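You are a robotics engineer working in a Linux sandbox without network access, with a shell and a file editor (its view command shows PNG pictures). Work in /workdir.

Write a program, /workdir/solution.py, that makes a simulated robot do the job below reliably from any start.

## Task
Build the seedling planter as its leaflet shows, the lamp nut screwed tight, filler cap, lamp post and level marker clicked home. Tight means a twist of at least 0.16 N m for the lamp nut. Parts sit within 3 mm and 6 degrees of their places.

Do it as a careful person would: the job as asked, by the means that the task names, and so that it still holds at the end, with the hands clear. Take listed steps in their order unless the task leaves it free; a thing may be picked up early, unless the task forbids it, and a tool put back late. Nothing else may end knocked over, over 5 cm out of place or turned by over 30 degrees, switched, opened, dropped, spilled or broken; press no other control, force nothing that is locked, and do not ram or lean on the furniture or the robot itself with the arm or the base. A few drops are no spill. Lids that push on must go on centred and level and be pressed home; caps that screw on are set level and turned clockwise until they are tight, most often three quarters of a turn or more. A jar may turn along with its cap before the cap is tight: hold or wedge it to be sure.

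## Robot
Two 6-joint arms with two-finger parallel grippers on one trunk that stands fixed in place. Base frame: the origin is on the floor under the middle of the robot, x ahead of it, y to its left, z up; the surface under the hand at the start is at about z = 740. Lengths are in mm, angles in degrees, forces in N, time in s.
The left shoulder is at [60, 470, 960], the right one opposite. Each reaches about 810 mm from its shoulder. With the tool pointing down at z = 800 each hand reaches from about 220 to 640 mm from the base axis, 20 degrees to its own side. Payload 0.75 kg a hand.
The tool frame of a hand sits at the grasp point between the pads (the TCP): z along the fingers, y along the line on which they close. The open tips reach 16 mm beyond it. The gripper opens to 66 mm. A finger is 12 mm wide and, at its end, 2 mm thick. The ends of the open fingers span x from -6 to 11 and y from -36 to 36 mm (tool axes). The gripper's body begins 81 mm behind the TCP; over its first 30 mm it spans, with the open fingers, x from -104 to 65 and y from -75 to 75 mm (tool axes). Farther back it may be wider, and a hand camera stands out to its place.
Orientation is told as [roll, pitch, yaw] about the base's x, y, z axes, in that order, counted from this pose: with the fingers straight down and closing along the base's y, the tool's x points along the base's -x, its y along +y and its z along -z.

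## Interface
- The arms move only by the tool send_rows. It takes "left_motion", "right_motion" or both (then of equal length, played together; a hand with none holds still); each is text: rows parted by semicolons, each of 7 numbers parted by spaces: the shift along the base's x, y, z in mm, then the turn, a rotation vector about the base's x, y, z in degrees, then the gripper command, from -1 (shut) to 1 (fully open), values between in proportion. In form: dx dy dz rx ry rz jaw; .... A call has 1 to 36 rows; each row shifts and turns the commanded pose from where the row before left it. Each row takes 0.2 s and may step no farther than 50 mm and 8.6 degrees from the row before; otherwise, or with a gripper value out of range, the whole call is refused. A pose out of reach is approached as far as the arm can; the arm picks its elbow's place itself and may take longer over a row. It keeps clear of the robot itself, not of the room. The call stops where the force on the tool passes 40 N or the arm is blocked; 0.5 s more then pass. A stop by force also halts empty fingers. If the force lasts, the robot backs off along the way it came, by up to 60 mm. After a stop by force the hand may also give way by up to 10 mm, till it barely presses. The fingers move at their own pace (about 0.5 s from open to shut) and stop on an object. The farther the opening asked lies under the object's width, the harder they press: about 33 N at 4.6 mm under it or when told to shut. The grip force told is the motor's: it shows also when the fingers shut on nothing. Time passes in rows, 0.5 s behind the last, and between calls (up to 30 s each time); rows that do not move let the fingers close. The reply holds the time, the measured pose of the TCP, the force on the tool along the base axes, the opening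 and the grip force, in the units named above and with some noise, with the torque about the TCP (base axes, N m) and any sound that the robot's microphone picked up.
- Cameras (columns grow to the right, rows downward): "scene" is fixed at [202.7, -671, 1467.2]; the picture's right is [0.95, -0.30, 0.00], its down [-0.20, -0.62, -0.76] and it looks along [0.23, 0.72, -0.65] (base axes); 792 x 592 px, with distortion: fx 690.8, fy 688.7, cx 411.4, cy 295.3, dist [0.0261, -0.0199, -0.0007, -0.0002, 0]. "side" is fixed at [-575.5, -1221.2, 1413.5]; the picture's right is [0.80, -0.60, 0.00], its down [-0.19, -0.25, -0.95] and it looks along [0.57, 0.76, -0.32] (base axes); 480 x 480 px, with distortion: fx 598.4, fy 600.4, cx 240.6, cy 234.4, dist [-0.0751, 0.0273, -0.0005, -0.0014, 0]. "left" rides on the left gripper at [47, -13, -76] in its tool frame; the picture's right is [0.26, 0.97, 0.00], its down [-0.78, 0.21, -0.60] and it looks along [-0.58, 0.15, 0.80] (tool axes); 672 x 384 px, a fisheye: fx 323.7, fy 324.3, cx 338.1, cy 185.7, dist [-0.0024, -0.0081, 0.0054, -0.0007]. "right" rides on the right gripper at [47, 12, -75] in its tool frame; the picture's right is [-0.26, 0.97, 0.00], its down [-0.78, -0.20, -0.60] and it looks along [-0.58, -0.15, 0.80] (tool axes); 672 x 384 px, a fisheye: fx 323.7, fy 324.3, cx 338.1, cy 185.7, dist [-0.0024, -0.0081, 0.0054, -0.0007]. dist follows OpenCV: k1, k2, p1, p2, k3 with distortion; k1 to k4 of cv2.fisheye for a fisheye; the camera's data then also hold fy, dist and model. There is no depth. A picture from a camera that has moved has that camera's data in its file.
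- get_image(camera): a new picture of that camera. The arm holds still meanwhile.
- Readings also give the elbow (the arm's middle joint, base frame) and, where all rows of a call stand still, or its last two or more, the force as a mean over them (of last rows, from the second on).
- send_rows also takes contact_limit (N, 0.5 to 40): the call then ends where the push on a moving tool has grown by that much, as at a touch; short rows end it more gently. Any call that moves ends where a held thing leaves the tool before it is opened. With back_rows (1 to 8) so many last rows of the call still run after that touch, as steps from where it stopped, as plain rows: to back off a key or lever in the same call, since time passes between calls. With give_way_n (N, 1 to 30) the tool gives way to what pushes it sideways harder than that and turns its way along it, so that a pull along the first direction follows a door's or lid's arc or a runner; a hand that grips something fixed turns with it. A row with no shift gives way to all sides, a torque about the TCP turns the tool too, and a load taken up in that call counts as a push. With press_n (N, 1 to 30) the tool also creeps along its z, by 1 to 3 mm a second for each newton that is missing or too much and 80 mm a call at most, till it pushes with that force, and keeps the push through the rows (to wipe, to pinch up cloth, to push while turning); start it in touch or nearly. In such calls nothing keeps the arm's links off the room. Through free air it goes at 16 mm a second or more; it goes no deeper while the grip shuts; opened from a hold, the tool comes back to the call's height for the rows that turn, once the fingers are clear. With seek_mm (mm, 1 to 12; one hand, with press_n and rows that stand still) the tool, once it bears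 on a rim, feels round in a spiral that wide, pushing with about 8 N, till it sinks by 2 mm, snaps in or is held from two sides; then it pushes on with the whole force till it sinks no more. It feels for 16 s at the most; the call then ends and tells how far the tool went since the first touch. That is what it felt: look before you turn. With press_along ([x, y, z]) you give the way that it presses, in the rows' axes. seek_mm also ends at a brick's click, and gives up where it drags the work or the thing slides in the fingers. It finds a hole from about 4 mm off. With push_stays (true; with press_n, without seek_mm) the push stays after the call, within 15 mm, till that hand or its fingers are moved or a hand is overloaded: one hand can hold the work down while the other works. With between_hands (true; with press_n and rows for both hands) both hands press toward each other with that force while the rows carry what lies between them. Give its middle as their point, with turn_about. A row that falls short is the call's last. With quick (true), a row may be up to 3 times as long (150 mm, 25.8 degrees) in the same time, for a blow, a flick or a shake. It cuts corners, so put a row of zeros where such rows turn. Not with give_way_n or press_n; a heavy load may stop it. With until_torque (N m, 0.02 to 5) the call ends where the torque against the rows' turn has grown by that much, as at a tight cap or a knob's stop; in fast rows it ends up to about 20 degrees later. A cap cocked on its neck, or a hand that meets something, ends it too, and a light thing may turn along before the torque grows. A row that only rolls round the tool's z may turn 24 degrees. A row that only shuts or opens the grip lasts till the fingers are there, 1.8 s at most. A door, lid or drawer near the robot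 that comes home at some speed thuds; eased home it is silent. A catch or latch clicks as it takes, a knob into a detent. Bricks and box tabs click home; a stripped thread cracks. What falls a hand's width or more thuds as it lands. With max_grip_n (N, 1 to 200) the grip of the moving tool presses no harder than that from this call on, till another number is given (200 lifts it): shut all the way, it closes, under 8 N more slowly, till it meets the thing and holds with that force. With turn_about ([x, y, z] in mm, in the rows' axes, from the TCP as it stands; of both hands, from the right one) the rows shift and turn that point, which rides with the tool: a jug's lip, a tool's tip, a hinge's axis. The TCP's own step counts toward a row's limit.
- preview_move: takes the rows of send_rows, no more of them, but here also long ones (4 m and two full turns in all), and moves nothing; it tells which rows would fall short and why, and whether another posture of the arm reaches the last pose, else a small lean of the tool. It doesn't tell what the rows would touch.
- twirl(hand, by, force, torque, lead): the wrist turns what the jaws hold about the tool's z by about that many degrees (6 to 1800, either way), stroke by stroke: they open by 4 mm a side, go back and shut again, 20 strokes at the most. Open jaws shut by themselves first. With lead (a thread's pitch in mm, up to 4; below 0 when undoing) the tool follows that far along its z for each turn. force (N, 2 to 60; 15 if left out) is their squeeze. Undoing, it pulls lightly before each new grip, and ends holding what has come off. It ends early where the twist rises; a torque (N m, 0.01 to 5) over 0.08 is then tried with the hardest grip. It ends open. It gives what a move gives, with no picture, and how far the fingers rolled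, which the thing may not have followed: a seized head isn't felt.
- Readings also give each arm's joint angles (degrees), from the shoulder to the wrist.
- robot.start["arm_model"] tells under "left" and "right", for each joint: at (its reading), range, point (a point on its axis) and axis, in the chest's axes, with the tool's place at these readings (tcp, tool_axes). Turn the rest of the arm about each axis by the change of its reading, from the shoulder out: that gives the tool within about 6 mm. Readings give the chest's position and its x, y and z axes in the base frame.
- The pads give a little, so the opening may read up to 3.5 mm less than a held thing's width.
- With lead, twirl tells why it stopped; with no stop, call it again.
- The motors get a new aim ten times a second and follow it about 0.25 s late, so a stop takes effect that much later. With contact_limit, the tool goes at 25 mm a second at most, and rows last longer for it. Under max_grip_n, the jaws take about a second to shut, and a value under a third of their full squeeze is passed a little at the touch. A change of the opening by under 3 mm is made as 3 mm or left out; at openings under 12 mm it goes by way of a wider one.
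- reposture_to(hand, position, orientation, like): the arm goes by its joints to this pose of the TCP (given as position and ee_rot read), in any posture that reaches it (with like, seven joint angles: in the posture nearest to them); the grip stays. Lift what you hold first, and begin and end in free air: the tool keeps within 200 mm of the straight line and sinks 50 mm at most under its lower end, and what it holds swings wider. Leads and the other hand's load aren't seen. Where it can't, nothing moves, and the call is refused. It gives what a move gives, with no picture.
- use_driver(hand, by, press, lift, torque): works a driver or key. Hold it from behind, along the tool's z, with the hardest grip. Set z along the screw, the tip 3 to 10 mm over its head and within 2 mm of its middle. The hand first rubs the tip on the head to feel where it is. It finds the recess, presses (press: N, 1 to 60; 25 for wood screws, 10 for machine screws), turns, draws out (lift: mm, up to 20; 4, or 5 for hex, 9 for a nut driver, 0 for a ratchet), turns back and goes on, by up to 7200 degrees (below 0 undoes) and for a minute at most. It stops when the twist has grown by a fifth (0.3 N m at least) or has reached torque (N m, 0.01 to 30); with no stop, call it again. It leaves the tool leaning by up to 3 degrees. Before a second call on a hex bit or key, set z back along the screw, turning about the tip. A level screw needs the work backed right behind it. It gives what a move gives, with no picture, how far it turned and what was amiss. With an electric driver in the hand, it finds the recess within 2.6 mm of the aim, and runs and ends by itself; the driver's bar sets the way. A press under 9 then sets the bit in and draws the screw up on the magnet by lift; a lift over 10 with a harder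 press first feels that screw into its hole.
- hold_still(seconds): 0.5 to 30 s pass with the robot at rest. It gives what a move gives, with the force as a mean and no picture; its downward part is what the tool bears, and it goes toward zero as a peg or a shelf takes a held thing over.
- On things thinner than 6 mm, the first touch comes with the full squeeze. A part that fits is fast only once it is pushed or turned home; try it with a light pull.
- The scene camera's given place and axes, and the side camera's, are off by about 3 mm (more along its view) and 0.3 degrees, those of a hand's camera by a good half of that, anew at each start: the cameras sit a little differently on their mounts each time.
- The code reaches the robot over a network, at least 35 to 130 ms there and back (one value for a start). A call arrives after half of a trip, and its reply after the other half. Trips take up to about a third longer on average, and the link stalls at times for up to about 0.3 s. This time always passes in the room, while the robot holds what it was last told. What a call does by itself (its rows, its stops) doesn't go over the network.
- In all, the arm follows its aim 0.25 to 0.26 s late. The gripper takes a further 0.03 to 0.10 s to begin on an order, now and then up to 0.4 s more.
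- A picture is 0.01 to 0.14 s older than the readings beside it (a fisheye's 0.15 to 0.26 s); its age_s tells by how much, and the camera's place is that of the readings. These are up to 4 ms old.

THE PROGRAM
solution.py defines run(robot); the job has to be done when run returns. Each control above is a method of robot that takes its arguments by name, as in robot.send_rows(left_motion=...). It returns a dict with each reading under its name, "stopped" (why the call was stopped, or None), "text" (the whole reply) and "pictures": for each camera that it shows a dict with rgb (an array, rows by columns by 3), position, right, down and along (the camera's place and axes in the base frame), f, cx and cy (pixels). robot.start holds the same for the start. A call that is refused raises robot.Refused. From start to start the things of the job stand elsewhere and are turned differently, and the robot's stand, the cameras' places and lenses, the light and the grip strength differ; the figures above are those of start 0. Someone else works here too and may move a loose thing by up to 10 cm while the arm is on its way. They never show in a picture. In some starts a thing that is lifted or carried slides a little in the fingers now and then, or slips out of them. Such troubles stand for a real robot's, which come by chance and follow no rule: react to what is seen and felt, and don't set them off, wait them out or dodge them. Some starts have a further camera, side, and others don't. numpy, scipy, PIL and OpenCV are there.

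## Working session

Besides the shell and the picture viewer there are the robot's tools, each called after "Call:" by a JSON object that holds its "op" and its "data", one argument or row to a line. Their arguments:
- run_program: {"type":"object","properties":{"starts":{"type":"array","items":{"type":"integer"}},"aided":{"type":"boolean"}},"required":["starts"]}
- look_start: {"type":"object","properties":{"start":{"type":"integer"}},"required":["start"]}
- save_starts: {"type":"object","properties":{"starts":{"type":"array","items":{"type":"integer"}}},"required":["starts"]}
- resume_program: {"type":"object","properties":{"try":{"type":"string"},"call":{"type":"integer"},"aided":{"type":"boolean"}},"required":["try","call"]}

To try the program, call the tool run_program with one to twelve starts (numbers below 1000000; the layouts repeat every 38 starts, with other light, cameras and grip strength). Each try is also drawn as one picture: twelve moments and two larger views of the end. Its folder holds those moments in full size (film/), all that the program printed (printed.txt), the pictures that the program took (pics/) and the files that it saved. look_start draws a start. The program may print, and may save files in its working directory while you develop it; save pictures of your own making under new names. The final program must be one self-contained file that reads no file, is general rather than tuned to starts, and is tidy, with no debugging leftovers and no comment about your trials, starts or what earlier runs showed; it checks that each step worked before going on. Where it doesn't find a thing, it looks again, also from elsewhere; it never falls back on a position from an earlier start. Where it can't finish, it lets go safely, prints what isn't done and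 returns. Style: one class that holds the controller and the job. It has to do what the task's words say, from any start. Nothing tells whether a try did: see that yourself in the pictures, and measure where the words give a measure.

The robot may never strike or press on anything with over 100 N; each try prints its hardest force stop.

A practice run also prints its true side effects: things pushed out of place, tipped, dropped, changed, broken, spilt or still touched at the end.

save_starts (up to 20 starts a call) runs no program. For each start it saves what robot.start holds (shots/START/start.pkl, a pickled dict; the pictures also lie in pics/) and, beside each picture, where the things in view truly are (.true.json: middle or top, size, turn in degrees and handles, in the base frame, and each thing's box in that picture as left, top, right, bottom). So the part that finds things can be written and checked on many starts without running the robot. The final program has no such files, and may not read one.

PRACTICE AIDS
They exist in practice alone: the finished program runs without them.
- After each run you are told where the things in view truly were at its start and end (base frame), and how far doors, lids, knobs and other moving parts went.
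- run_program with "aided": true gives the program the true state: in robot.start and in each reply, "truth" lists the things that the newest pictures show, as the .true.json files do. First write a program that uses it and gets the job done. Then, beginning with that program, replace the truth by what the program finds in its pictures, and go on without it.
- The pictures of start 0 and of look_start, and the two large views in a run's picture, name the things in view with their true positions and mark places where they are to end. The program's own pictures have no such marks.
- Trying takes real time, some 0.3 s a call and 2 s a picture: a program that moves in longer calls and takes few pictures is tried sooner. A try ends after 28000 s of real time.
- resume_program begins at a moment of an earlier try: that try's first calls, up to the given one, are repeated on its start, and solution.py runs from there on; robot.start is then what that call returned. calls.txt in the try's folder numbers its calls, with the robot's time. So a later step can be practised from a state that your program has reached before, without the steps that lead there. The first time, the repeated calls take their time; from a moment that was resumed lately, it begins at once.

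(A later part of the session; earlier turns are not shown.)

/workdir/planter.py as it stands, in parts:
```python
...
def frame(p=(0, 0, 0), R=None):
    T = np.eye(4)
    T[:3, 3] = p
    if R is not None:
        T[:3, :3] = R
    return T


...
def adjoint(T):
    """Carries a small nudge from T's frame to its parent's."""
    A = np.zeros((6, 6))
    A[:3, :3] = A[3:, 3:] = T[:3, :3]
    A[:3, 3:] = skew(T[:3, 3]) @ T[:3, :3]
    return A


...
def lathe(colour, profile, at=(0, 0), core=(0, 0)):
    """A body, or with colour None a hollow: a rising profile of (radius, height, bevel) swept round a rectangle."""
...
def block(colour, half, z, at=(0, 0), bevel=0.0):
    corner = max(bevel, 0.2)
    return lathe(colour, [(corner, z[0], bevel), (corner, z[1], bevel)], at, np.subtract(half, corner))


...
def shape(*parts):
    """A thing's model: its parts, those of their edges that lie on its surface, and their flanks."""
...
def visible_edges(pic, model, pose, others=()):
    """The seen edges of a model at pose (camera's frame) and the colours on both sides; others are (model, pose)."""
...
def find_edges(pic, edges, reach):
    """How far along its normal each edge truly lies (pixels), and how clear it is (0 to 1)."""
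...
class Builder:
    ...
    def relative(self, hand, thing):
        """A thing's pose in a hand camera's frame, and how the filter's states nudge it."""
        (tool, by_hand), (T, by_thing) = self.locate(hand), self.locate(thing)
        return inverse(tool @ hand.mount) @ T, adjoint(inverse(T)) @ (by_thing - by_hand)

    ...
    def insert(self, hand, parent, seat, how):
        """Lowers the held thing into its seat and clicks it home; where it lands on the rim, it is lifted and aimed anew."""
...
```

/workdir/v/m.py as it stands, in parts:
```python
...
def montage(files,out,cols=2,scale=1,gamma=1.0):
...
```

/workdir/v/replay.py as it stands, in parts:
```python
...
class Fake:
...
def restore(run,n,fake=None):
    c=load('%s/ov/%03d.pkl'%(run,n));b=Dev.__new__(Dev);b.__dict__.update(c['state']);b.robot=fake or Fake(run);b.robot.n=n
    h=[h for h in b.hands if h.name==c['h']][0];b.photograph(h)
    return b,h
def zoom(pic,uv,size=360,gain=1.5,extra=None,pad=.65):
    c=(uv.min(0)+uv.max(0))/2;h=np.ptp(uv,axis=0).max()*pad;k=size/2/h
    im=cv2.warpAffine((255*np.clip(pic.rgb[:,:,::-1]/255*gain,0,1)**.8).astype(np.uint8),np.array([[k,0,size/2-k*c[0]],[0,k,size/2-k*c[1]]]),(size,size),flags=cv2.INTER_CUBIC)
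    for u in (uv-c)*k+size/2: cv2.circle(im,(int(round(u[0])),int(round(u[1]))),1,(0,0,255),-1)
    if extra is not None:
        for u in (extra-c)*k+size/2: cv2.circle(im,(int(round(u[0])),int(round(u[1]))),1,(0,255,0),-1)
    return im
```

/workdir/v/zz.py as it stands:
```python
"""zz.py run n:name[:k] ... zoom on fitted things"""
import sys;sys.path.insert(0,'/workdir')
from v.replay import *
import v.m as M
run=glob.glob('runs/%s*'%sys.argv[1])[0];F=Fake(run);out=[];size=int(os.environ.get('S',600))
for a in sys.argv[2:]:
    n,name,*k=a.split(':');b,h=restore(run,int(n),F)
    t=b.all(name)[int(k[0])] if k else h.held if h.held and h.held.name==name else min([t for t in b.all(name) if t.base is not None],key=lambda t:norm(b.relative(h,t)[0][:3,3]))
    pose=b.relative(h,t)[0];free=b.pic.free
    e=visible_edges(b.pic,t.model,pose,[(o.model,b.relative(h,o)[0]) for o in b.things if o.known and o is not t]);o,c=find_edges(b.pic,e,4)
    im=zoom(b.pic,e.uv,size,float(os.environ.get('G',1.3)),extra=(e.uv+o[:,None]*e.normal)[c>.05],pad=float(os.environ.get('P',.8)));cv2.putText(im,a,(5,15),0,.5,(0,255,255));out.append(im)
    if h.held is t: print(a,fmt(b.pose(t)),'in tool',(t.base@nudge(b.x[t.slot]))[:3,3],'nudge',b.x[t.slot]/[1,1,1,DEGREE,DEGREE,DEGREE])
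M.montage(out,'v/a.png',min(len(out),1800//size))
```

```bash
cd /workdir && cut -c1-200 runs/030_start15/printed.txt | head -130
```

```text
#474 CHECKPOINT fit_in dome t=782 real 1
#474 PICK post (687.2,-296.1,739.8 y0.2 l0.2) right cost 4.0 tilt 45 [ 21.  38. -17. -33.  30.  45.]
#475    drive r 31 mv [-36.2 -17.9  28.4 -22.1 -32.1 193.6] err [ 0.07 -0.29  0.56 -0.07 -0.16  0.07] tcp [-2.   0.1 -0.6] 
#476  look r post[0.77/0.90/83] d=[-1.3  0.5  0.  -0.  -0.  -0.1]
#477    drive r 4 mv [-0.7  5.1 -4.7  0.  -0.7 -0.3] err [ 0.11  0.33  0.27 -1.17 -0.04  1.  ] tcp [-0.6 -0.6 -4.5] 
#478    drive r 4 mv [-0.7  3.1 -3.7  1.7 -0.2 -1.9] err [-0.03 -0.08  0.16 -0.24 -0.3   0.3 ] tcp [ 0.2 -0.1  0.5] 
#479    drive r 1 mv [-0.1  0.6 -0.7  0.3  0.3 -0.5] err [ 0.   -0.16  0.34 -0.62 -0.25  0.75] tcp [-0.3 -0.6  0.3] 
#480  grip 0 gap 15.1 F 32.8
#481    drive r 4 mv [ 0.  -2.3 -2.6  4.1  4.4 -4.8] err [ 0.01 -0.01  0.08 -0.06 -0.48  0.06] tcp [0.6 0.9 0.5] C F[0.7, -0.2, -8.6] gap 15.1
#482  look r post[0.83/0.92/69] d=[-0.4  0.6 -0.   0.1 -0.3 -0.2]
#482 SET DOWN post (495.1,-372.8,747.7 y135.2 l88.5)
#483    drive r 29 mv [ 36.   -0.   40.3 -25.8  25.  -77.3] err [ 0.23  0.69 -0.61  0.15  0.23  0.26] tcp [-0.2  2.1 -2.7] 
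#484  look r post[] d=[-0.2 -0.1  0.1 -0.1  0.   0. ]
#485    drive r 4 mv [-0.3  2.8 -0.2 -1.6 -1.9  2.4] err [ 0.26 -0.34  0.07 -0.53  0.4   0.29] tcp [0.7 1.4 3.5] C F[-6.1, -4.0, 8.8] gap 15.1
#486  grip 33 gap 33.1 F 0.1
#487    drive r 5 mv [ 4.5 -4.4 -0.8  5.4  5.2 -3.1] err [-0.1  -0.12  0.05  0.05 -0.07 -0.16] tcp [ 0.3 -0.3  0.5] C F[-0.4, -3.0, -8.4] gap 33.1
#487 PICK dome (777.9,-300.5,739.9 y-0.0 l0.0) right cost 6.9 tilt 52 [  18.   68.  -45.  -45.   21. -125.]
#488    drive r 16 mv [-42.1  21.5 -44.5 -11.6 -44.5 -68.7] err [ 0.06 -0.28 -0.01  0.5   0.56 -0.33] tcp [-0.1 -0.7  2.6] 
#489  look r dome[0.65/0.67/74] d=[ 0.4  0.4 -0.  -0.  -0.   0. ]
#490    drive r 4 mv [ -0.7   7.  -10.2   9.4   0.9 -10.5] err [ 0.06 -0.09 -0.04 -0.77  0.    0.89] tcp [0.7 0.5 2. ] 
#491    drive r 4 mv [-0.5  5.3 -8.5  8.2  1.9 -9. ] err [ 0.01  0.17 -0.29  0.43 -0.04 -0.64] tcp [ 0.4  0.7 -0.2] 
#492    drive r 1 mv [-0.1  0.8 -1.3  0.8  0.5 -0.7] err [-0.13  0.12 -0.15  0.51 -0.1  -0.72] tcp [ 0.4 -0.8 -0.7] 
#493    drive r 1 mv [ 0.1 -0.1  0.1 -0.5  0.1  0.7] err [-0.07  0.09 -0.11  0.25  0.03 -0.19] tcp [ 0.2 -0.7 -0.5] 
#494  grip 0 gap 45.5 F 8.9
#495    drive r 3 mv [-0.  -2.8  1.3  2.6  1.1 -2.7] err [ 0.05  0.49 -0.25 -0.21 -0.13  0.28] tcp [-0.2  0.7 -3.9] C F[19.6, 7.8, -11.6] gap 45.5
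#496  look r dome[0.88/0.66/60] d=[ 1.3  0.   0.6 -0.9 -2.   0.3]
#498    drive r 48 mv [ 20.8  -9.1   3.3  92.6  29.3 232.3] err [ 0.05 -0.25  0.18  0.14  0.11 -0.  ] tcp [-1.1  0.4  1.9] 
#499  look r dome[] d=[-0.  -0.1 -0.2 -0.   0.  -0. ] deck[0.85/0.75/33] d=[ 0.2  0.   0.  -0.   0.   0.1]
#500    drive r 4 mv [ 1.9 -0.7  1.  -6.7 -3.3  2.2] err [-0.11  0.33  0.16  0.48 -0.02 -0.51] tcp [-0.3 -0.8 -4.1] 
#501    drive r 1 mv [ 0.1 -0.3 -0.2 -0.5  0.   0.5] err [-0.08 -0.03 -0.2   0.32 -0.32 -0.69] tcp [2.1 0.8 2.5] 
#502    drive r 1 mv [ 0.1  0.   0.2 -0.3  0.3  0.7] err [-0.    0.19  0.07  0.24 -0.15 -0.44] tcp [-0.2  0.1 -2.2] 
#503    drive r 12 mv [-1.9  3.  -0.7  7.1  2.3 -3.8] err [-0.04 -0.36  0.08  0.24 -0.38 -0.38] tcp [1.9 0.6 4.2] C F[-9.4, -6.0, 3.7] gap 45.5
#504  look r dome[0.55/0.22/60] d=[-0.8  0.   0.6  0.   0.8  0. ] deck[0.97/0.69/32] d=[ 1.  -0.4 -0.   0.8  0.6 -0.3]
#504  miss dome [-2.6 -1.4 -0.2  0.4  0.4  0.4]
#505    drive r 4 mv [ 0.3  0.   1.2  0.5 -1.2 -0.8] err [-0.23  0.05 -1.    0.36  0.62 -0.09] tcp [2.8 1.1 6.4] C F[8.6, 4.2, 6.4] gap 45.5
#505  miss dome [-0.5 -1.4 -0.3  0.1 -0.1  0.3]
#506  grip 54 gap 53.4 F 0.0
#507    drive r 5 mv [-2.9 -7.8  9.7  1.6  1.1 -4.1] err [-0.08  0.42 -0.3  -0.12  0.08  0.13] tcp [ 0.9 -0.6 -3. ] C F[19.3, 14.6, -6.5] gap 53.4
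#508  look r dome[0.67/0.39/57] d=[-0.9  0.5 -0.5 -0.9 -1.2  0.3] deck[1.00/0.83/38] d=[-0.4  0.4  0.5 -0.3 -0.5  0.3]
#508  miss dome [-0.5  0.7 -0.2 -0.6 -0.7 -0. ]
#508 CHECKPOINT fit_in post t=850 real 112
#508 PICK post (496.7,-370.7,747.7 y135.5 l88.5) right cost 4.0 tilt 50 [ 59.  41.  20. -61.  62. 150.]
#509    drive r 23 mv [  28.1  -14.9   48.3 -108.1   16.8   49.2] err [-0.01  0.21  0.14 -0.24 -0.12  0.57] tcp [ 0.  -0.9 -1.5] 
#510  look r post[0.42/0.41/93] d=[-0.1 -0.9 -0.6 -0.8 -0.   0. ] LOST nut(441,-302)[0.10/0.37/30]
#511    drive r 4 mv [-2.9  1.5  1.8 -3.7 -3.7  1.4] err [-0.11  0.15 -0.15  0.11 -0.1   0.13] tcp [ 0.4 -0.  -1. ] 
#512    drive r 4 mv [-2.   1.5  0.5 -2.5 -1.9  1.1] err [-0.1   0.18 -0.08  0.05 -0.    0.16] tcp [ 0.2 -0.7 -1. ] 
#513    drive r 1 mv [-0.2  0.1  0.1 -0.4 -0.3  0. ] err [ 0.    0.04 -0.06  0.08  0.06  0.12] tcp [-0.1 -0.  -0.1] 
#514  grip 0 gap 15.1 F 32.8
#515    drive r 4 mv [ 0.  -5.6  1.2  1.9  2.3 -4.2] err [-0.1  -0.06  0.2  -0.19 -0.55  0.09] tcp [ 0.3  0.2 -1. ] C F[5.3, 9.2, -10.2] gap 15.1
#516  look r post[0.93/0.79/44] d=[-0.8  0.5 -0.4  0.2  0.3  0. ] +nut(458,-251)[0.81/0.67/58]
#517    drive r 22 mv [-18.3 -14.6 -24.9  95.4 -10.1 -33. ] err [-0.1  -0.28  0.25  0.24  0.07 -0.38] tcp [-0.7 -0.9  1.3] 
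#518  look r post[] d=[-0.4  0.3 -0.5  0.   0.1  0.1] trough[0.61/0.58/66] d=[ 0.3 -0.4  0.  -0.   0.  -0.2] deck[1.00/0.89/65] d=[ 0.1 -0.2  0.6 -0.2 -0.2  0. ]
#519    drive r 4 mv [  5.5  -0.4   0.4 -11.3  -4.7   8.5] err [ 0.08 -0.42  0.27  0.41 -0.32 -0.33] tcp [-1.2  0.9  2.9] 
#520    drive r 1 mv [-0.1  0.4 -0.3 -0.4  0.3  0.3] err [ 0.11 -0.39  0.21  0.25 -0.37  0.32] tcp [-0.8  1.   2.9] 
#521    drive r 1 mv [-0.1  0.4 -0.2 -0.2  0.4 -0.3] err [ 0.11 -0.19 -0.11  0.07 -0.08  0.29] tcp [-0.4  1.3  2.6] 
#522    drive r 1 mv [-0.1  0.2  0.1 -0.1  0.1 -0.3] err [ 0.02 -0.23  0.05  0.33 -0.3   0.11] tcp [0.  1.1 2.5] 
#523    drive r 1 mv [-0.   0.2 -0.  -0.3  0.3 -0.1] err [ 0.01 -0.21  0.03  0.39 -0.3  -0.28] tcp [0.1 1.2 2.5] 
#524    drive r 12 mv [-5.3  2.4  1.5 11.8  2.4 -9.9] err [ 0.   -1.23 -0.3   1.41 -0.65 -0.54] tcp [ 1.8  4.4 15.7] C F[-0.6, 0.9, 17.3] gap 15.1
#525  look r post[] d=[ 0.4  0.  -0.   0.  -0.  -0. ] trough[0.72/0.67/64] d=[ 0.2  0.4  0.  -0.   0.   0. ] deck[1.00/0.97/54] d=[ 0.1  0.2 -0.  -0.1  0.  -0. ]
#525  miss post [ 8.  -4.  31.6 -0.8 -1.5 -0.3]
#526    drive r 2 mv [-0.1 -0.5 -1.6 -2.4  2.9  2.7] err [-0.22  0.45  0.27 -0.08  0.03 -0.36] tcp [ 0.7 -2.2 -5.9] 
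#527  look r post[] d=[-0.1  0.  -0.   0.   0.   0. ] trough[0.61/0.51/83] d=[-0.3 -0.   0.  -0.   0.  -0.2] deck[1.00/0.99/62] d=[ 0.  -0.1  0.   0.  -0.   0. ]
#528    drive r 4 mv [  0.8   7.2 -12.9  -5.6  10.    9.9] err [-0.18 -0.28  0.36  0.06 -0.51 -0.35] tcp [ 1.7 -1.2  0.9] 
#529    drive r 1 mv [ 0.2  0.3 -0.4 -0.1  0.5  0.3] err [-0.13 -0.26  0.33  0.07 -0.48 -0.38] tcp [ 1.3 -0.8  0.9] 
#530    drive r 1 mv [ 0.1  0.3 -0.3 -0.1  0.5  0.4] err [-0.1  -0.19  0.26  0.13 -0.35 -0.64] tcp [ 0.8 -0.5  0.7] 
#531    drive r 1 mv [ 0.1  0.2 -0.3 -0.1  0.3  0.6] err [-0.06 -0.03  0.07  0.27 -0.31 -0.67] tcp [0.8 0.5 0.5] 
#532    drive r 1 mv [ 0.1  0.  -0.1 -0.3  0.3  0.7] err [ 0.02  0.13 -0.25  0.09 -0.03 -0.42] tcp [0.6 1.  0.4] 
#533    drive r 12 mv [ -0.5  -6.3  15.2   6.8 -12.6 -11.4] err [ 0.29 -1.37 -0.23  0.83 -0.08  0.1 ] tcp [-1.7  4.1 15.1] C F[11.3, 9.8, 7.9] gap 15.1
#534  look r post[0.79/0.66/28] d=[ 6.1 -0.9  1.5 -0.3 -2.7 -0.2] trough[0.74/0.67/53] d=[-0.1  0.3  0.  -0.   0.   0. ] deck[1.00/0.91/55] d=[-0.   0.2 -0.  -0.   0.   0. ]
#534  miss post [11.8  0.4 32.5 -0.7 -3.6 -0.2]
#535    drive r 3 mv [ 0.5  0.8 -4.4 -5.7  4.6  5.8] err [ 0.13  0.3   0.75  0.31 -0.17 -0.02] tcp [-3.2 -0.5 -6.8] 
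#536  look r post[] d=[-6.3  0.9 -1.2  0.3  2.7  0.2] !trough[0.19/0.41/58] d=[-0.  -0.1  0.  -0.   0.   0. ] deck[0.98/0.91/65] d=[-0.  -0.1  0.  -0.   0.   0. ]
#537    drive r 5 mv [ -5.9   1.3   2.6  14.3   1.3 -12.1] err [-0.14 -0.15 -0.01  0.2  -0.09 -0.3 ] tcp [ 1.2 -0.4  1.8] 
#538    drive r 1 mv [ 0.1  0.1  0.  -0.2  0.1  0.3] err [-0.2  -0.15  0.11  0.53 -0.08 -0.62] tcp [ 1.  -0.4  1.7] 
#539    drive r 1 mv [ 0.2  0.1 -0.1 -0.5  0.1  0.6] err [-0.14 -0.18  0.17  0.53 -0.21 -0.52] tcp [ 0.8 -0.1  1.7] 
#540    drive r 1 mv [ 0.1  0.2 -0.2 -0.5  0.2  0.5] err [-0.08 -0.12  0.07  0.5  -0.22 -0.44] tcp [0.8 0.5 1.7] 
#541    drive r 1 mv [ 0.1  0.1 -0.1 -0.5  0.2  0.4] err [-0.08 -0.11  0.01  0.5   0.01 -0.63] tcp [0.2 0.5 1.9] 
#542    drive r 12 mv [  5.1  -1.    1.3 -10.2  -5.6   6.7] err [ 0.03 -1.49 -0.09  0.45 -0.18  0.09] tcp [ 0.4  1.6 14.9] C F[10.8, 7.9, 7.5] gap 15.1
#543  look r post[] d=[-0.2  0.   0.  -0.   0.   0. ] trough[0.66/0.58/61] d=[-0.1 -0.2  0.  -0.   0.  -0. ] deck[1.00/0.91/62] d=[-0.1 -0.1  0.   0.  -0.  -0. ]
#543  miss post [ 1.7 -1.7 30.7 -0.7 -0.6 -0.1]
#544    drive r 2 mv [-0.  -0.1 -2.  -1.5  2.4  2.3] err [ 0.04  0.02  0.62  0.19  0.05 -0.17] tcp [-2.7 -1.2 -3.8] 
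#545  look r post[] d=[ 0.1 -0.  -0.1  0.  -0.   0. ] trough[0.69/0.47/70] d=[-0.1  0.1  0.  -0.  -0.  -0. ] deck[1.00/0.97/62] d=[-0.   0.1  0.   0.   0.   0. ]
#546    drive r 4 mv [ -0.6  -5.2  12.3  11.3 -11.  -15.6] err [-0.1   0.13 -0.04  0.58 -0.17 -0.36] tcp [1.1 0.6 0.1] 
#547    drive r 1 mv [ 0.1 -0.1  0.  -0.6  0.2  0.4] err [ 0.04 -0.06  0.18  0.44 -0.2  -0.25] tcp [-0.5  0.5  0.2] 
#548    drive r 1 mv [-0.   0.1 -0.2 -0.4  0.2  0.2] err [ 0.04  0.4   0.31  0.5  -0.22 -0.33] tcp [-0.9  0.2 -4.5] 
#549    drive r 1 mv [-0.  -0.4 -0.3 -0.5  0.2  0.3] err [-0.11 -0.13  0.17 -0.04  0.03  0.07] tcp [ 0.  -1.2 -0. ] 
#550    drive r 1 mv [ 0.1  0.1 -0.2  0.  -0.  -0.1] err [ 0.06  0.06  0.02  0.01 -0.01 -0.07] tcp [-0.5  0.3 -0.6] 
#551    drive r 12 mv [  0.5   6.7 -10.8 -10.3   8.6  13.4] err [-0.12  0.17 -0.03 -0.11  0.18 -0.13] tcp [ 0.5 -1.1 -1.6] C F[-8.1, -8.0, -1.0] gap 15.1
#552  look r post[] d=[ 0.1  0.2 -0.1  0.1 -0.   0. ] trough[0.61/0.68/88] d=[-0.  -0.1  0.  -0.  -0.  -0. ] deck[1.00/0.97/63] d=[ 0.1 -0.1 -0.2  0.  -0.  -0. ]
#552  miss post [-5.3  2.  13.6  0.5  1.   0.3]
#553    drive r 4 mv [ 0.1  1.2  2.   2.2 -3.  -2.9] err [-0.11 -0.17 -0.41  0.24  0.2  -0.24] tcp [1.5 1.  4.2] C F[4.1, 1.9, 9.3] gap 15.1
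   #554 send_rows   ['heard: snap']
#554    drive r 1 mv [ 0.   1.   0.5 -0.8  0.1 -0. ] err [-0.04 -0.92 -0.35  1.01 -0.01 -0.73] tcp [ 1.2  3.3 11.9] C F[-4.2, -2.1, 9.5] gap 15.1
#555    drive r 1 mv [ 0.  0.  0. -0.  0. -0.] err [-0.03 -0.02  0.06  0.16 -0.04 -0.15] tcp [0.  0.  0.1] C F[0.2, 1.4, 4.6] gap 15.1
#556  grip 25 gap 24.9 F 0.1
#557    drive r 5 mv [-3.  -5.5  1.4 -1.7  4.9  0.8] err [-0.07 -0.1   0.14  0.13 -0.18 -0.14] tcp [ 0.4 -0.3  0.4] C F[11.9, 10.1, -2.6] gap 24.9
#558  look r post[0.76/0.76/82] d=[ 0.2  0.5  0.2  0.3 -0.5  0.7] trough[0.62/0.53/116] d=[-0.1  0.1  0.  -0.  -0.   0.1] deck[0.98/0.99/72] d=[-0.2  0.   0.   0.  -0.   0.1]
#558  miss post [ 0.5  0.5  0.2  0.3 -0.5  0.5]
#558 CHECKPOINT fit_in head t=920 real 292
#558 PICK head (508.4,-280.1,739.6 y175.4 l0.1) right cost 0.1 tilt 10 [ 21.  41.  -2.  10.  48. -70.]
#559    drive r 27 mv [ -17.7   17.5   -4.2  -28.9    0.6 -177.5] err [-0.14  0.09 -0.29 -0.34  0.1  -0.06] tcp [ 1.9 -1.6  0.5] 
#560  look r head[0.99/0.83/136] d=[-0.4  0.6  0.   0.   0.   0. ]
#561    drive r 4 mv [ 0.6  3.4  0.1  0.8 -3.5 -0.4] err [ 0.05  0.23 -0.15 -0.15  0.15  0.33] tcp [-0.3  0.  -1.3] 
#562    drive r 4 mv [ 0.3  2.2 -0.1  0.5 -2.3 -0.5] err [ 0.02 -0.03 -0.24 -0.01  0.19 -0.18] tcp [0.9 0.6 1.3] 
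#563    drive r 1 mv [ 0.   0.4  0.2  0.1 -0.5  0.1] err [ 0.01  0.01  0.12  0.3  -0.27  0.15] tcp [-0.1  0.8 -0.5] 
#564  grip 0 gap 27.3 F 32.5
#565    drive r 3 mv [ 0.  -2.6 -0.1 -0.5  2.7  0.8] err [ 0.13  0.22  0.22 -0.37 -0.08  0.23] tcp [-1.9 -0.6 -3. ] C F[0.4, -0.2, -9.9] gap 27.3
#566  look r head[0.97/0.84/67] d=[-0.1 -0.8  0.6 -0.  -0.1 -0.1]
#567    drive r 16 mv [ 28.5  -5.  -31.4  -4.6  32.6  29.4] err [ 0.13 -1.11  0.04 -0.23  0.04  0.07] tcp [-0.8 -0.3 10.1] 
#568  look r head[] d=[-0.2 -0.1  0.1  0.  -0.   0. ] post[0.82/0.73/55] d=[-0.3  0.6 -0.1  0.1  0.2 -0.1]
#569    drive r 4 mv [ 3.7  1.4  0.9 -8.5 -1.1  4.1] err [-0.24  0.36  0.15  0.16 -0.04 -0.24] tcp [ 1.1 -1.4 -4.2] 
#570    drive r 1 mv [ 0.2 -0.4 -0.1 -0.2  0.   0.2] err [-0.05  0.29  0.22 -0.15 -0.13 -0.12] tcp [ 0.6 -0.9 -3.8] 
#571    drive r 1 mv [ 0.1 -0.3 -0.2  0.2  0.1  0.1] err [ 0.1   0.27  0.13 -0.05 -0.18  0.03] tcp [-0.5  0.6 -3.2] 
#572    drive r 1 mv [-0.1 -0.3 -0.1  0.1  0.2 -0. ] err [-0.03  0.21  0.21 -0.04 -0.21 -0.1 ] tcp [ 0.3 -0.3 -3.1] 
#573    drive r 1 mv [ 0.  -0.2 -0.2  0.   0.2  0.1] err [ 0.08  0.14 -0.17 -0.03  0.23 -0.12] tcp [-0.6  0.2 -0.5] 
#574    drive r 12 mv [-3.8 -0.1  3.1  8.5 -2.9 -4.2] err [ 0.14 -0.12 -0.07 -0.04 -0.26  0.14] tcp [-0.2  1.6  1.6] C F[16.1, 20.2, 2.7] gap 27.3
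#575  look r head[] d=[-0.1 -0.   0.   0.   0.  -0. ] post[0.74/0.90/68] d=[ 0.1  0.2 -0.1  0.   0.  -0. ]
#575  miss head [ 0.4 -0.9 12.2  0.3 -0.1  0. ]
#576    drive r 4 mv [-0.1  0.3  2.6  0.1 -2.6 -0.5] err [ 0.05 -0.32 -0.24  0.12 -0.06 -0.04] tcp [0.2 1.6 4.4] C F[1.4, 3.8, 5.2] gap 27.3
#576  miss head [ 0.2 -0.9  0.3 -0.1  0.   0.1]
#577  grip 37 gap 37.4 F 0.1
#578    drive r 5 mv [-0.6 -2.1 -4.9 -0.1  7.   0.3] err [-0.08  0.13  0.1   0.04 -0.1  -0.07] tcp [ 0.5 -0.3 -1.7] C F[1.6, 0.6, -7.5] gap 37.4
#579  look r head[0.95/0.90/81] d=[ 0.4 -0.1  0.1  2.1  0.3 -0. ] post[0.65/-0.01/54] d=[-0.1  0.3 -0.   0.1  0.  -0. ]
#579  miss head [ 0.4 -0.2  0.2  2.   0.2 -0. ]
#579 CHECKPOINT end t=954 real 347
trough(398.7,23.4,740.1 y-178.9 l0.3); deck(398.5,21.9,796.2 y-178.7 l0.2); head(400.2,-54.9,921.3 y-178.6 l2.2); post(400.0,-55.7,766.2 y-178.6 l0.3); pump(444.4,-3.7,746.0 y-178.9 l0.2); pot(502.0,4
left off [ 0.71  0.38 -0.4  -1.72  0.83  1.24] sag [ 0.   -0.01 -0.04  0.    0.04  0.  ] shift [-0.61  0.99  0.22] lag [-0.08 -0.15 -0.09 -0.44 -0.31 -0.3   0.17  1.11  0.45  0.02  0.15  0.09]
right off [-0.65  0.04  0.53  2.24 -0.47 -3.28] sag [ 0.   -0.01 -0.06 -0.07 -0.14  0.  ] shift [ 0.93 -3.13  1.37] lag [-0.08 -0.15 -0.05 -0.61 -0.37 -0.3   0.13  0.99  0.36  0.13  0.21  0.18]
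```

View /workdir/runs/030_start15/film.png

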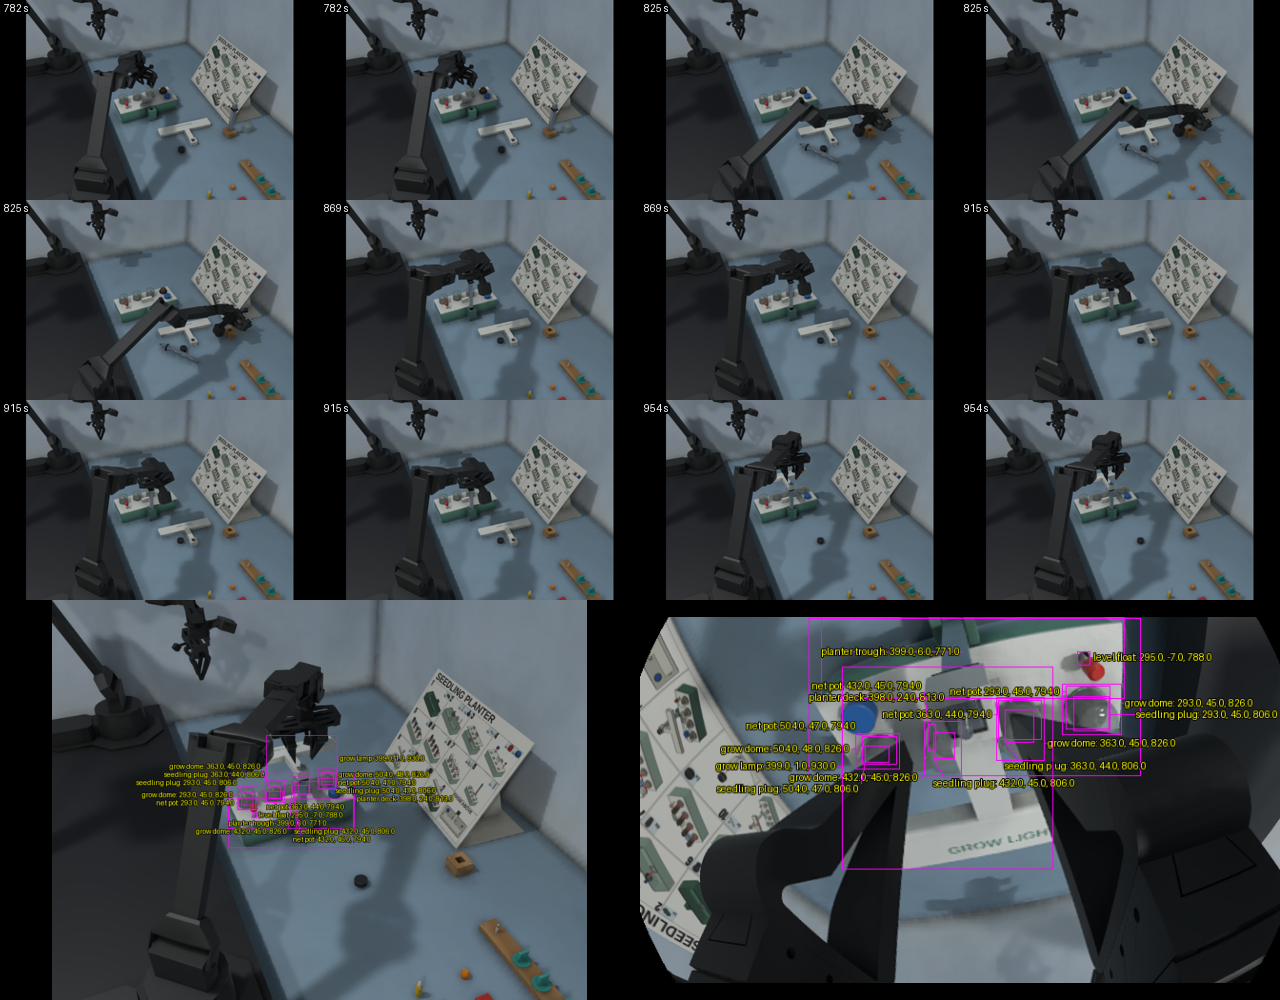

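```bash
cd /workdir && G=1.6 P=0.8 S=600 python v/zz.py 030_start15 510:post 516:post 518:post 525:post 545:post 552:post
```

```text
516:post (499.5,-370.5,780.9 y129.2 l88.6) in tool [-97.83   0.27 140.39] nudge [-0.47  0.21 -0.61  0.16  0.29  0.11]
518:post (399.4,-54.5,806.7 y91.6 l0.2) in tool [-97.83   0.27 140.39] nudge [0. 0. 0. 0. 0. 0.]
525:post (403.4,-45.6,798.0 y90.9 l1.8) in tool [-97.83   0.27 140.39] nudge [0. 0. 0. 0. 0. 0.]
545:post (395.4,-55.7,801.9 y91.1 l0.6) in tool [-97.83   0.27 140.39] nudge [0. 0. 0. 0. 0. 0.]
552:post (397.9,-59.1,779.9 y91.3 l0.9) in tool [-97.83   0.27 140.39] nudge [0. 0. 0. 0. 0. 0.]
```

View /workdir/v/a.png

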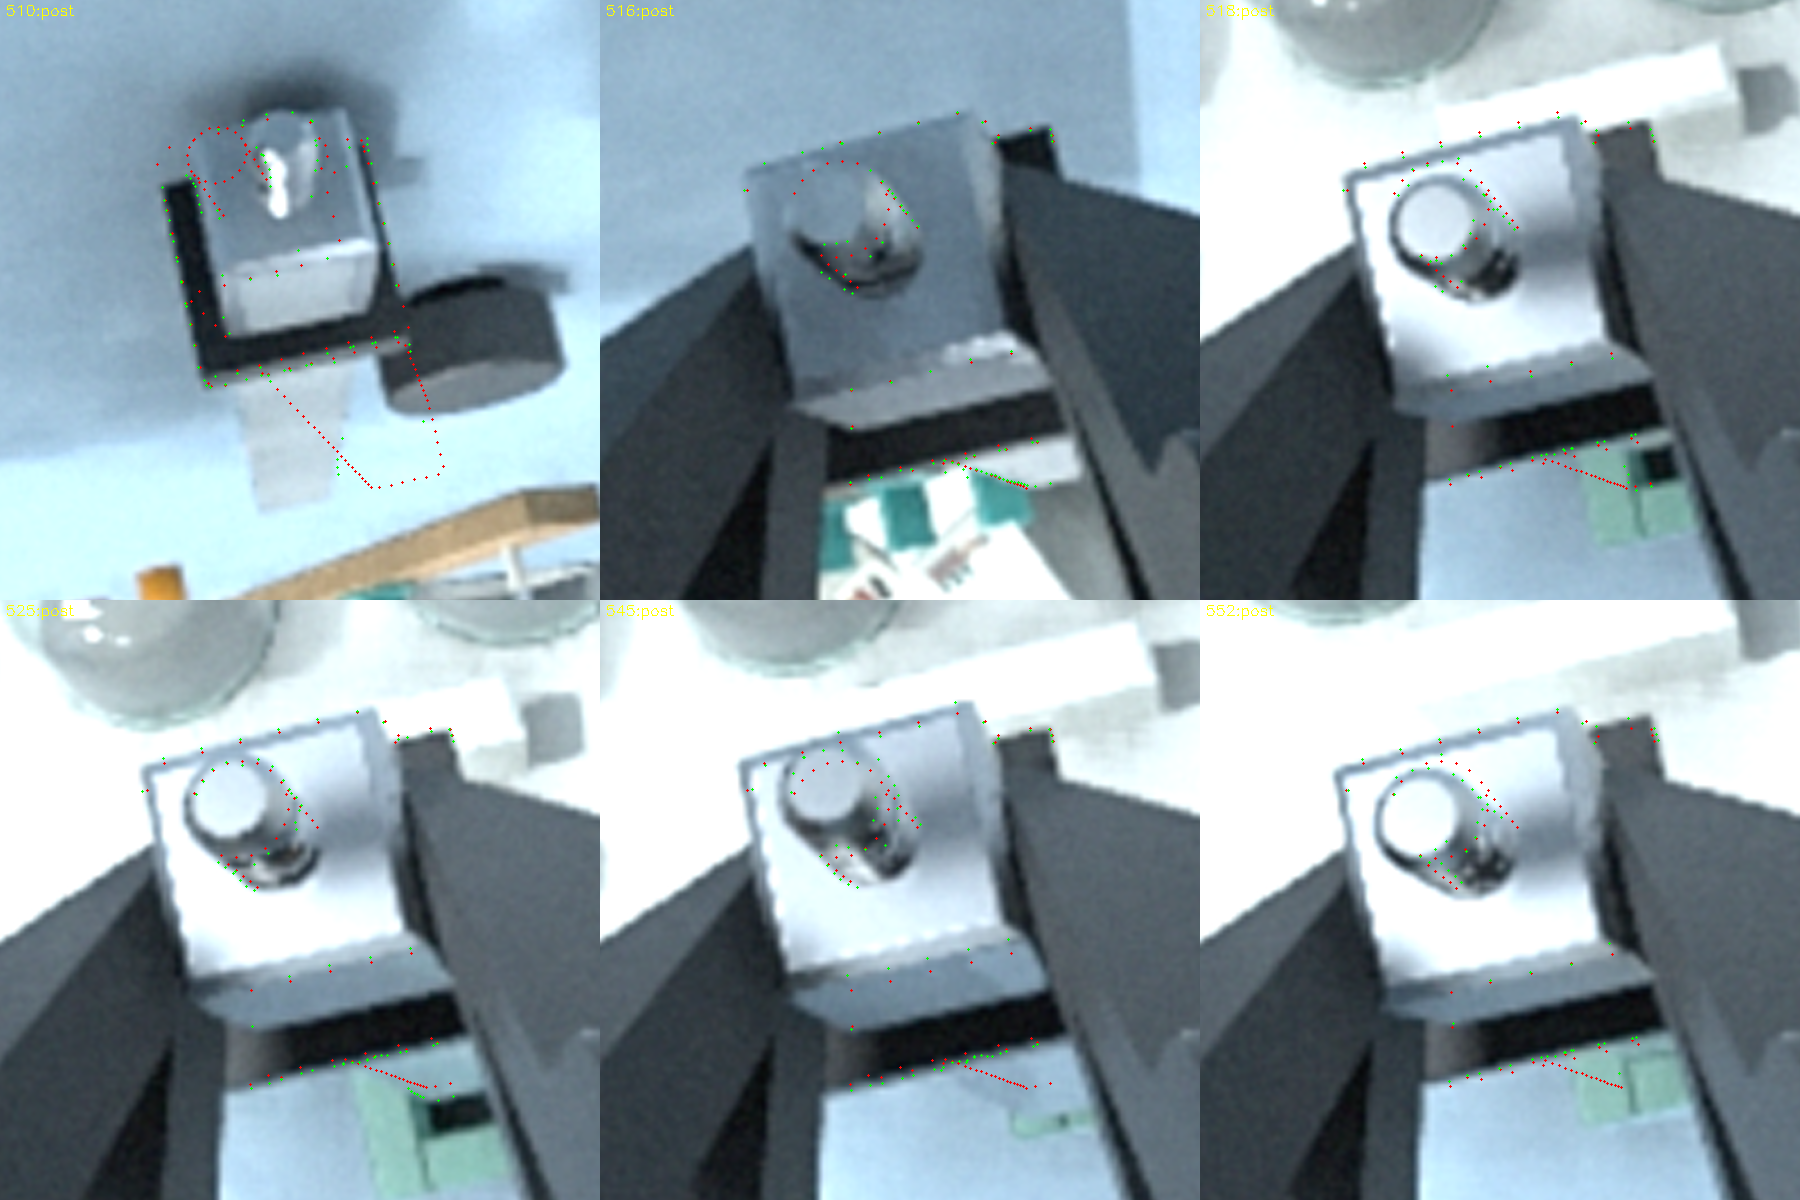

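```bash
cd /workdir && cat > v/t26.py <<'E'
import sys;sys.path.insert(0,'/workdir')
from v.replay import *
import v.m as M
S=[]
for run,ns in (('runs/030_start15',(476,482,484,516,518,525,527,534,543,545,552,558)),('runs/028_start12',[n for n in range(482,506) if os.path.exists('runs/028_start12/ov/%03d.pkl'%n)])):
    F=Fake(run)
    for n in ns:
        b,h=restore(run,n,F);t=b.the('post');S.append([n,b.pic,b.relative(h,t)[0]])
A=adjoint(frame((0,0,164)))*np.array([2,2,2,3*DEGREE,3*DEGREE,2*DEGREE]);C=A@A.T
def model(p): return shape(block('steel',(p[0],p[0]),(10,p[1]),bevel=p[7]),block('black',(p[2],p[2]),(p[3],p[4])),lathe('steel',[(p[5],174),(p[5],p[6],p[8])]))
def cost(p,keep=False):
    m=model(p);tot=0;out=[]
    for s in S:
        f=fit(s[1],m,s[2],C*(1 if keep else .1));e=visible_edges(s[1],m,f.pose);o,c=find_edges(s[1],e,3);near=e.P[:,2]>145
        tot+=np.mean(np.where(c[near]>.05,np.log1p((o[near]/.7)**2),1.5))
        if keep: s[2]=f.pose;out.append((s[0],e,o,c,s[1]))
    return (tot/len(S),out) if keep else tot/len(S)
p=np.array([7.95,174.7,11.7,149.7,155,2.7,188,0.01,0.01]);st=np.array([.1,.4,.1,.4,0,.15,.6,.3,.3])
for it in range(4):
    cost(p,True);c=cost(p)
    for i in range(len(p)):
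        if st[i]:
          for sg in (1,-1):
            q=p.copy();q[i]+=sg*st[i]
            if q[i]<0: continue
            c2=cost(q)
            if c2<c: p,c=q,c2;break
    print(c,p.round(2),flush=True)
c,out=cost(p,True);ims=[]
for n,e,o,c,pic in out:
    near=e.P[:,2]>100
    im=zoom(pic,e.uv[near],450,1.4,extra=(e.uv+o[:,None]*e.normal)[c>.05],pad=.7);cv2.putText(im,str(n),(5,15),0,.5,(0,255,255));ims.append(im)
M.montage(ims[:16],'v/a.png',4)
E
OMP_NUM_THREADS=1 python v/t26.py
```

```text
0.80107114093684 [  7.95 175.1   11.7  149.3  155.     2.85 187.4    0.31   0.31]
0.7538209894645651 [  7.85 175.5   11.6  149.3  155.     3.   186.8    0.31   0.01]
0.7395212014625001 [  7.85 175.5   11.6  149.7  155.     3.   186.2    0.61   0.01]
0.7440407049022074 [  7.85 175.5   11.5  149.7  155.     3.   186.2    0.61   0.01]
```

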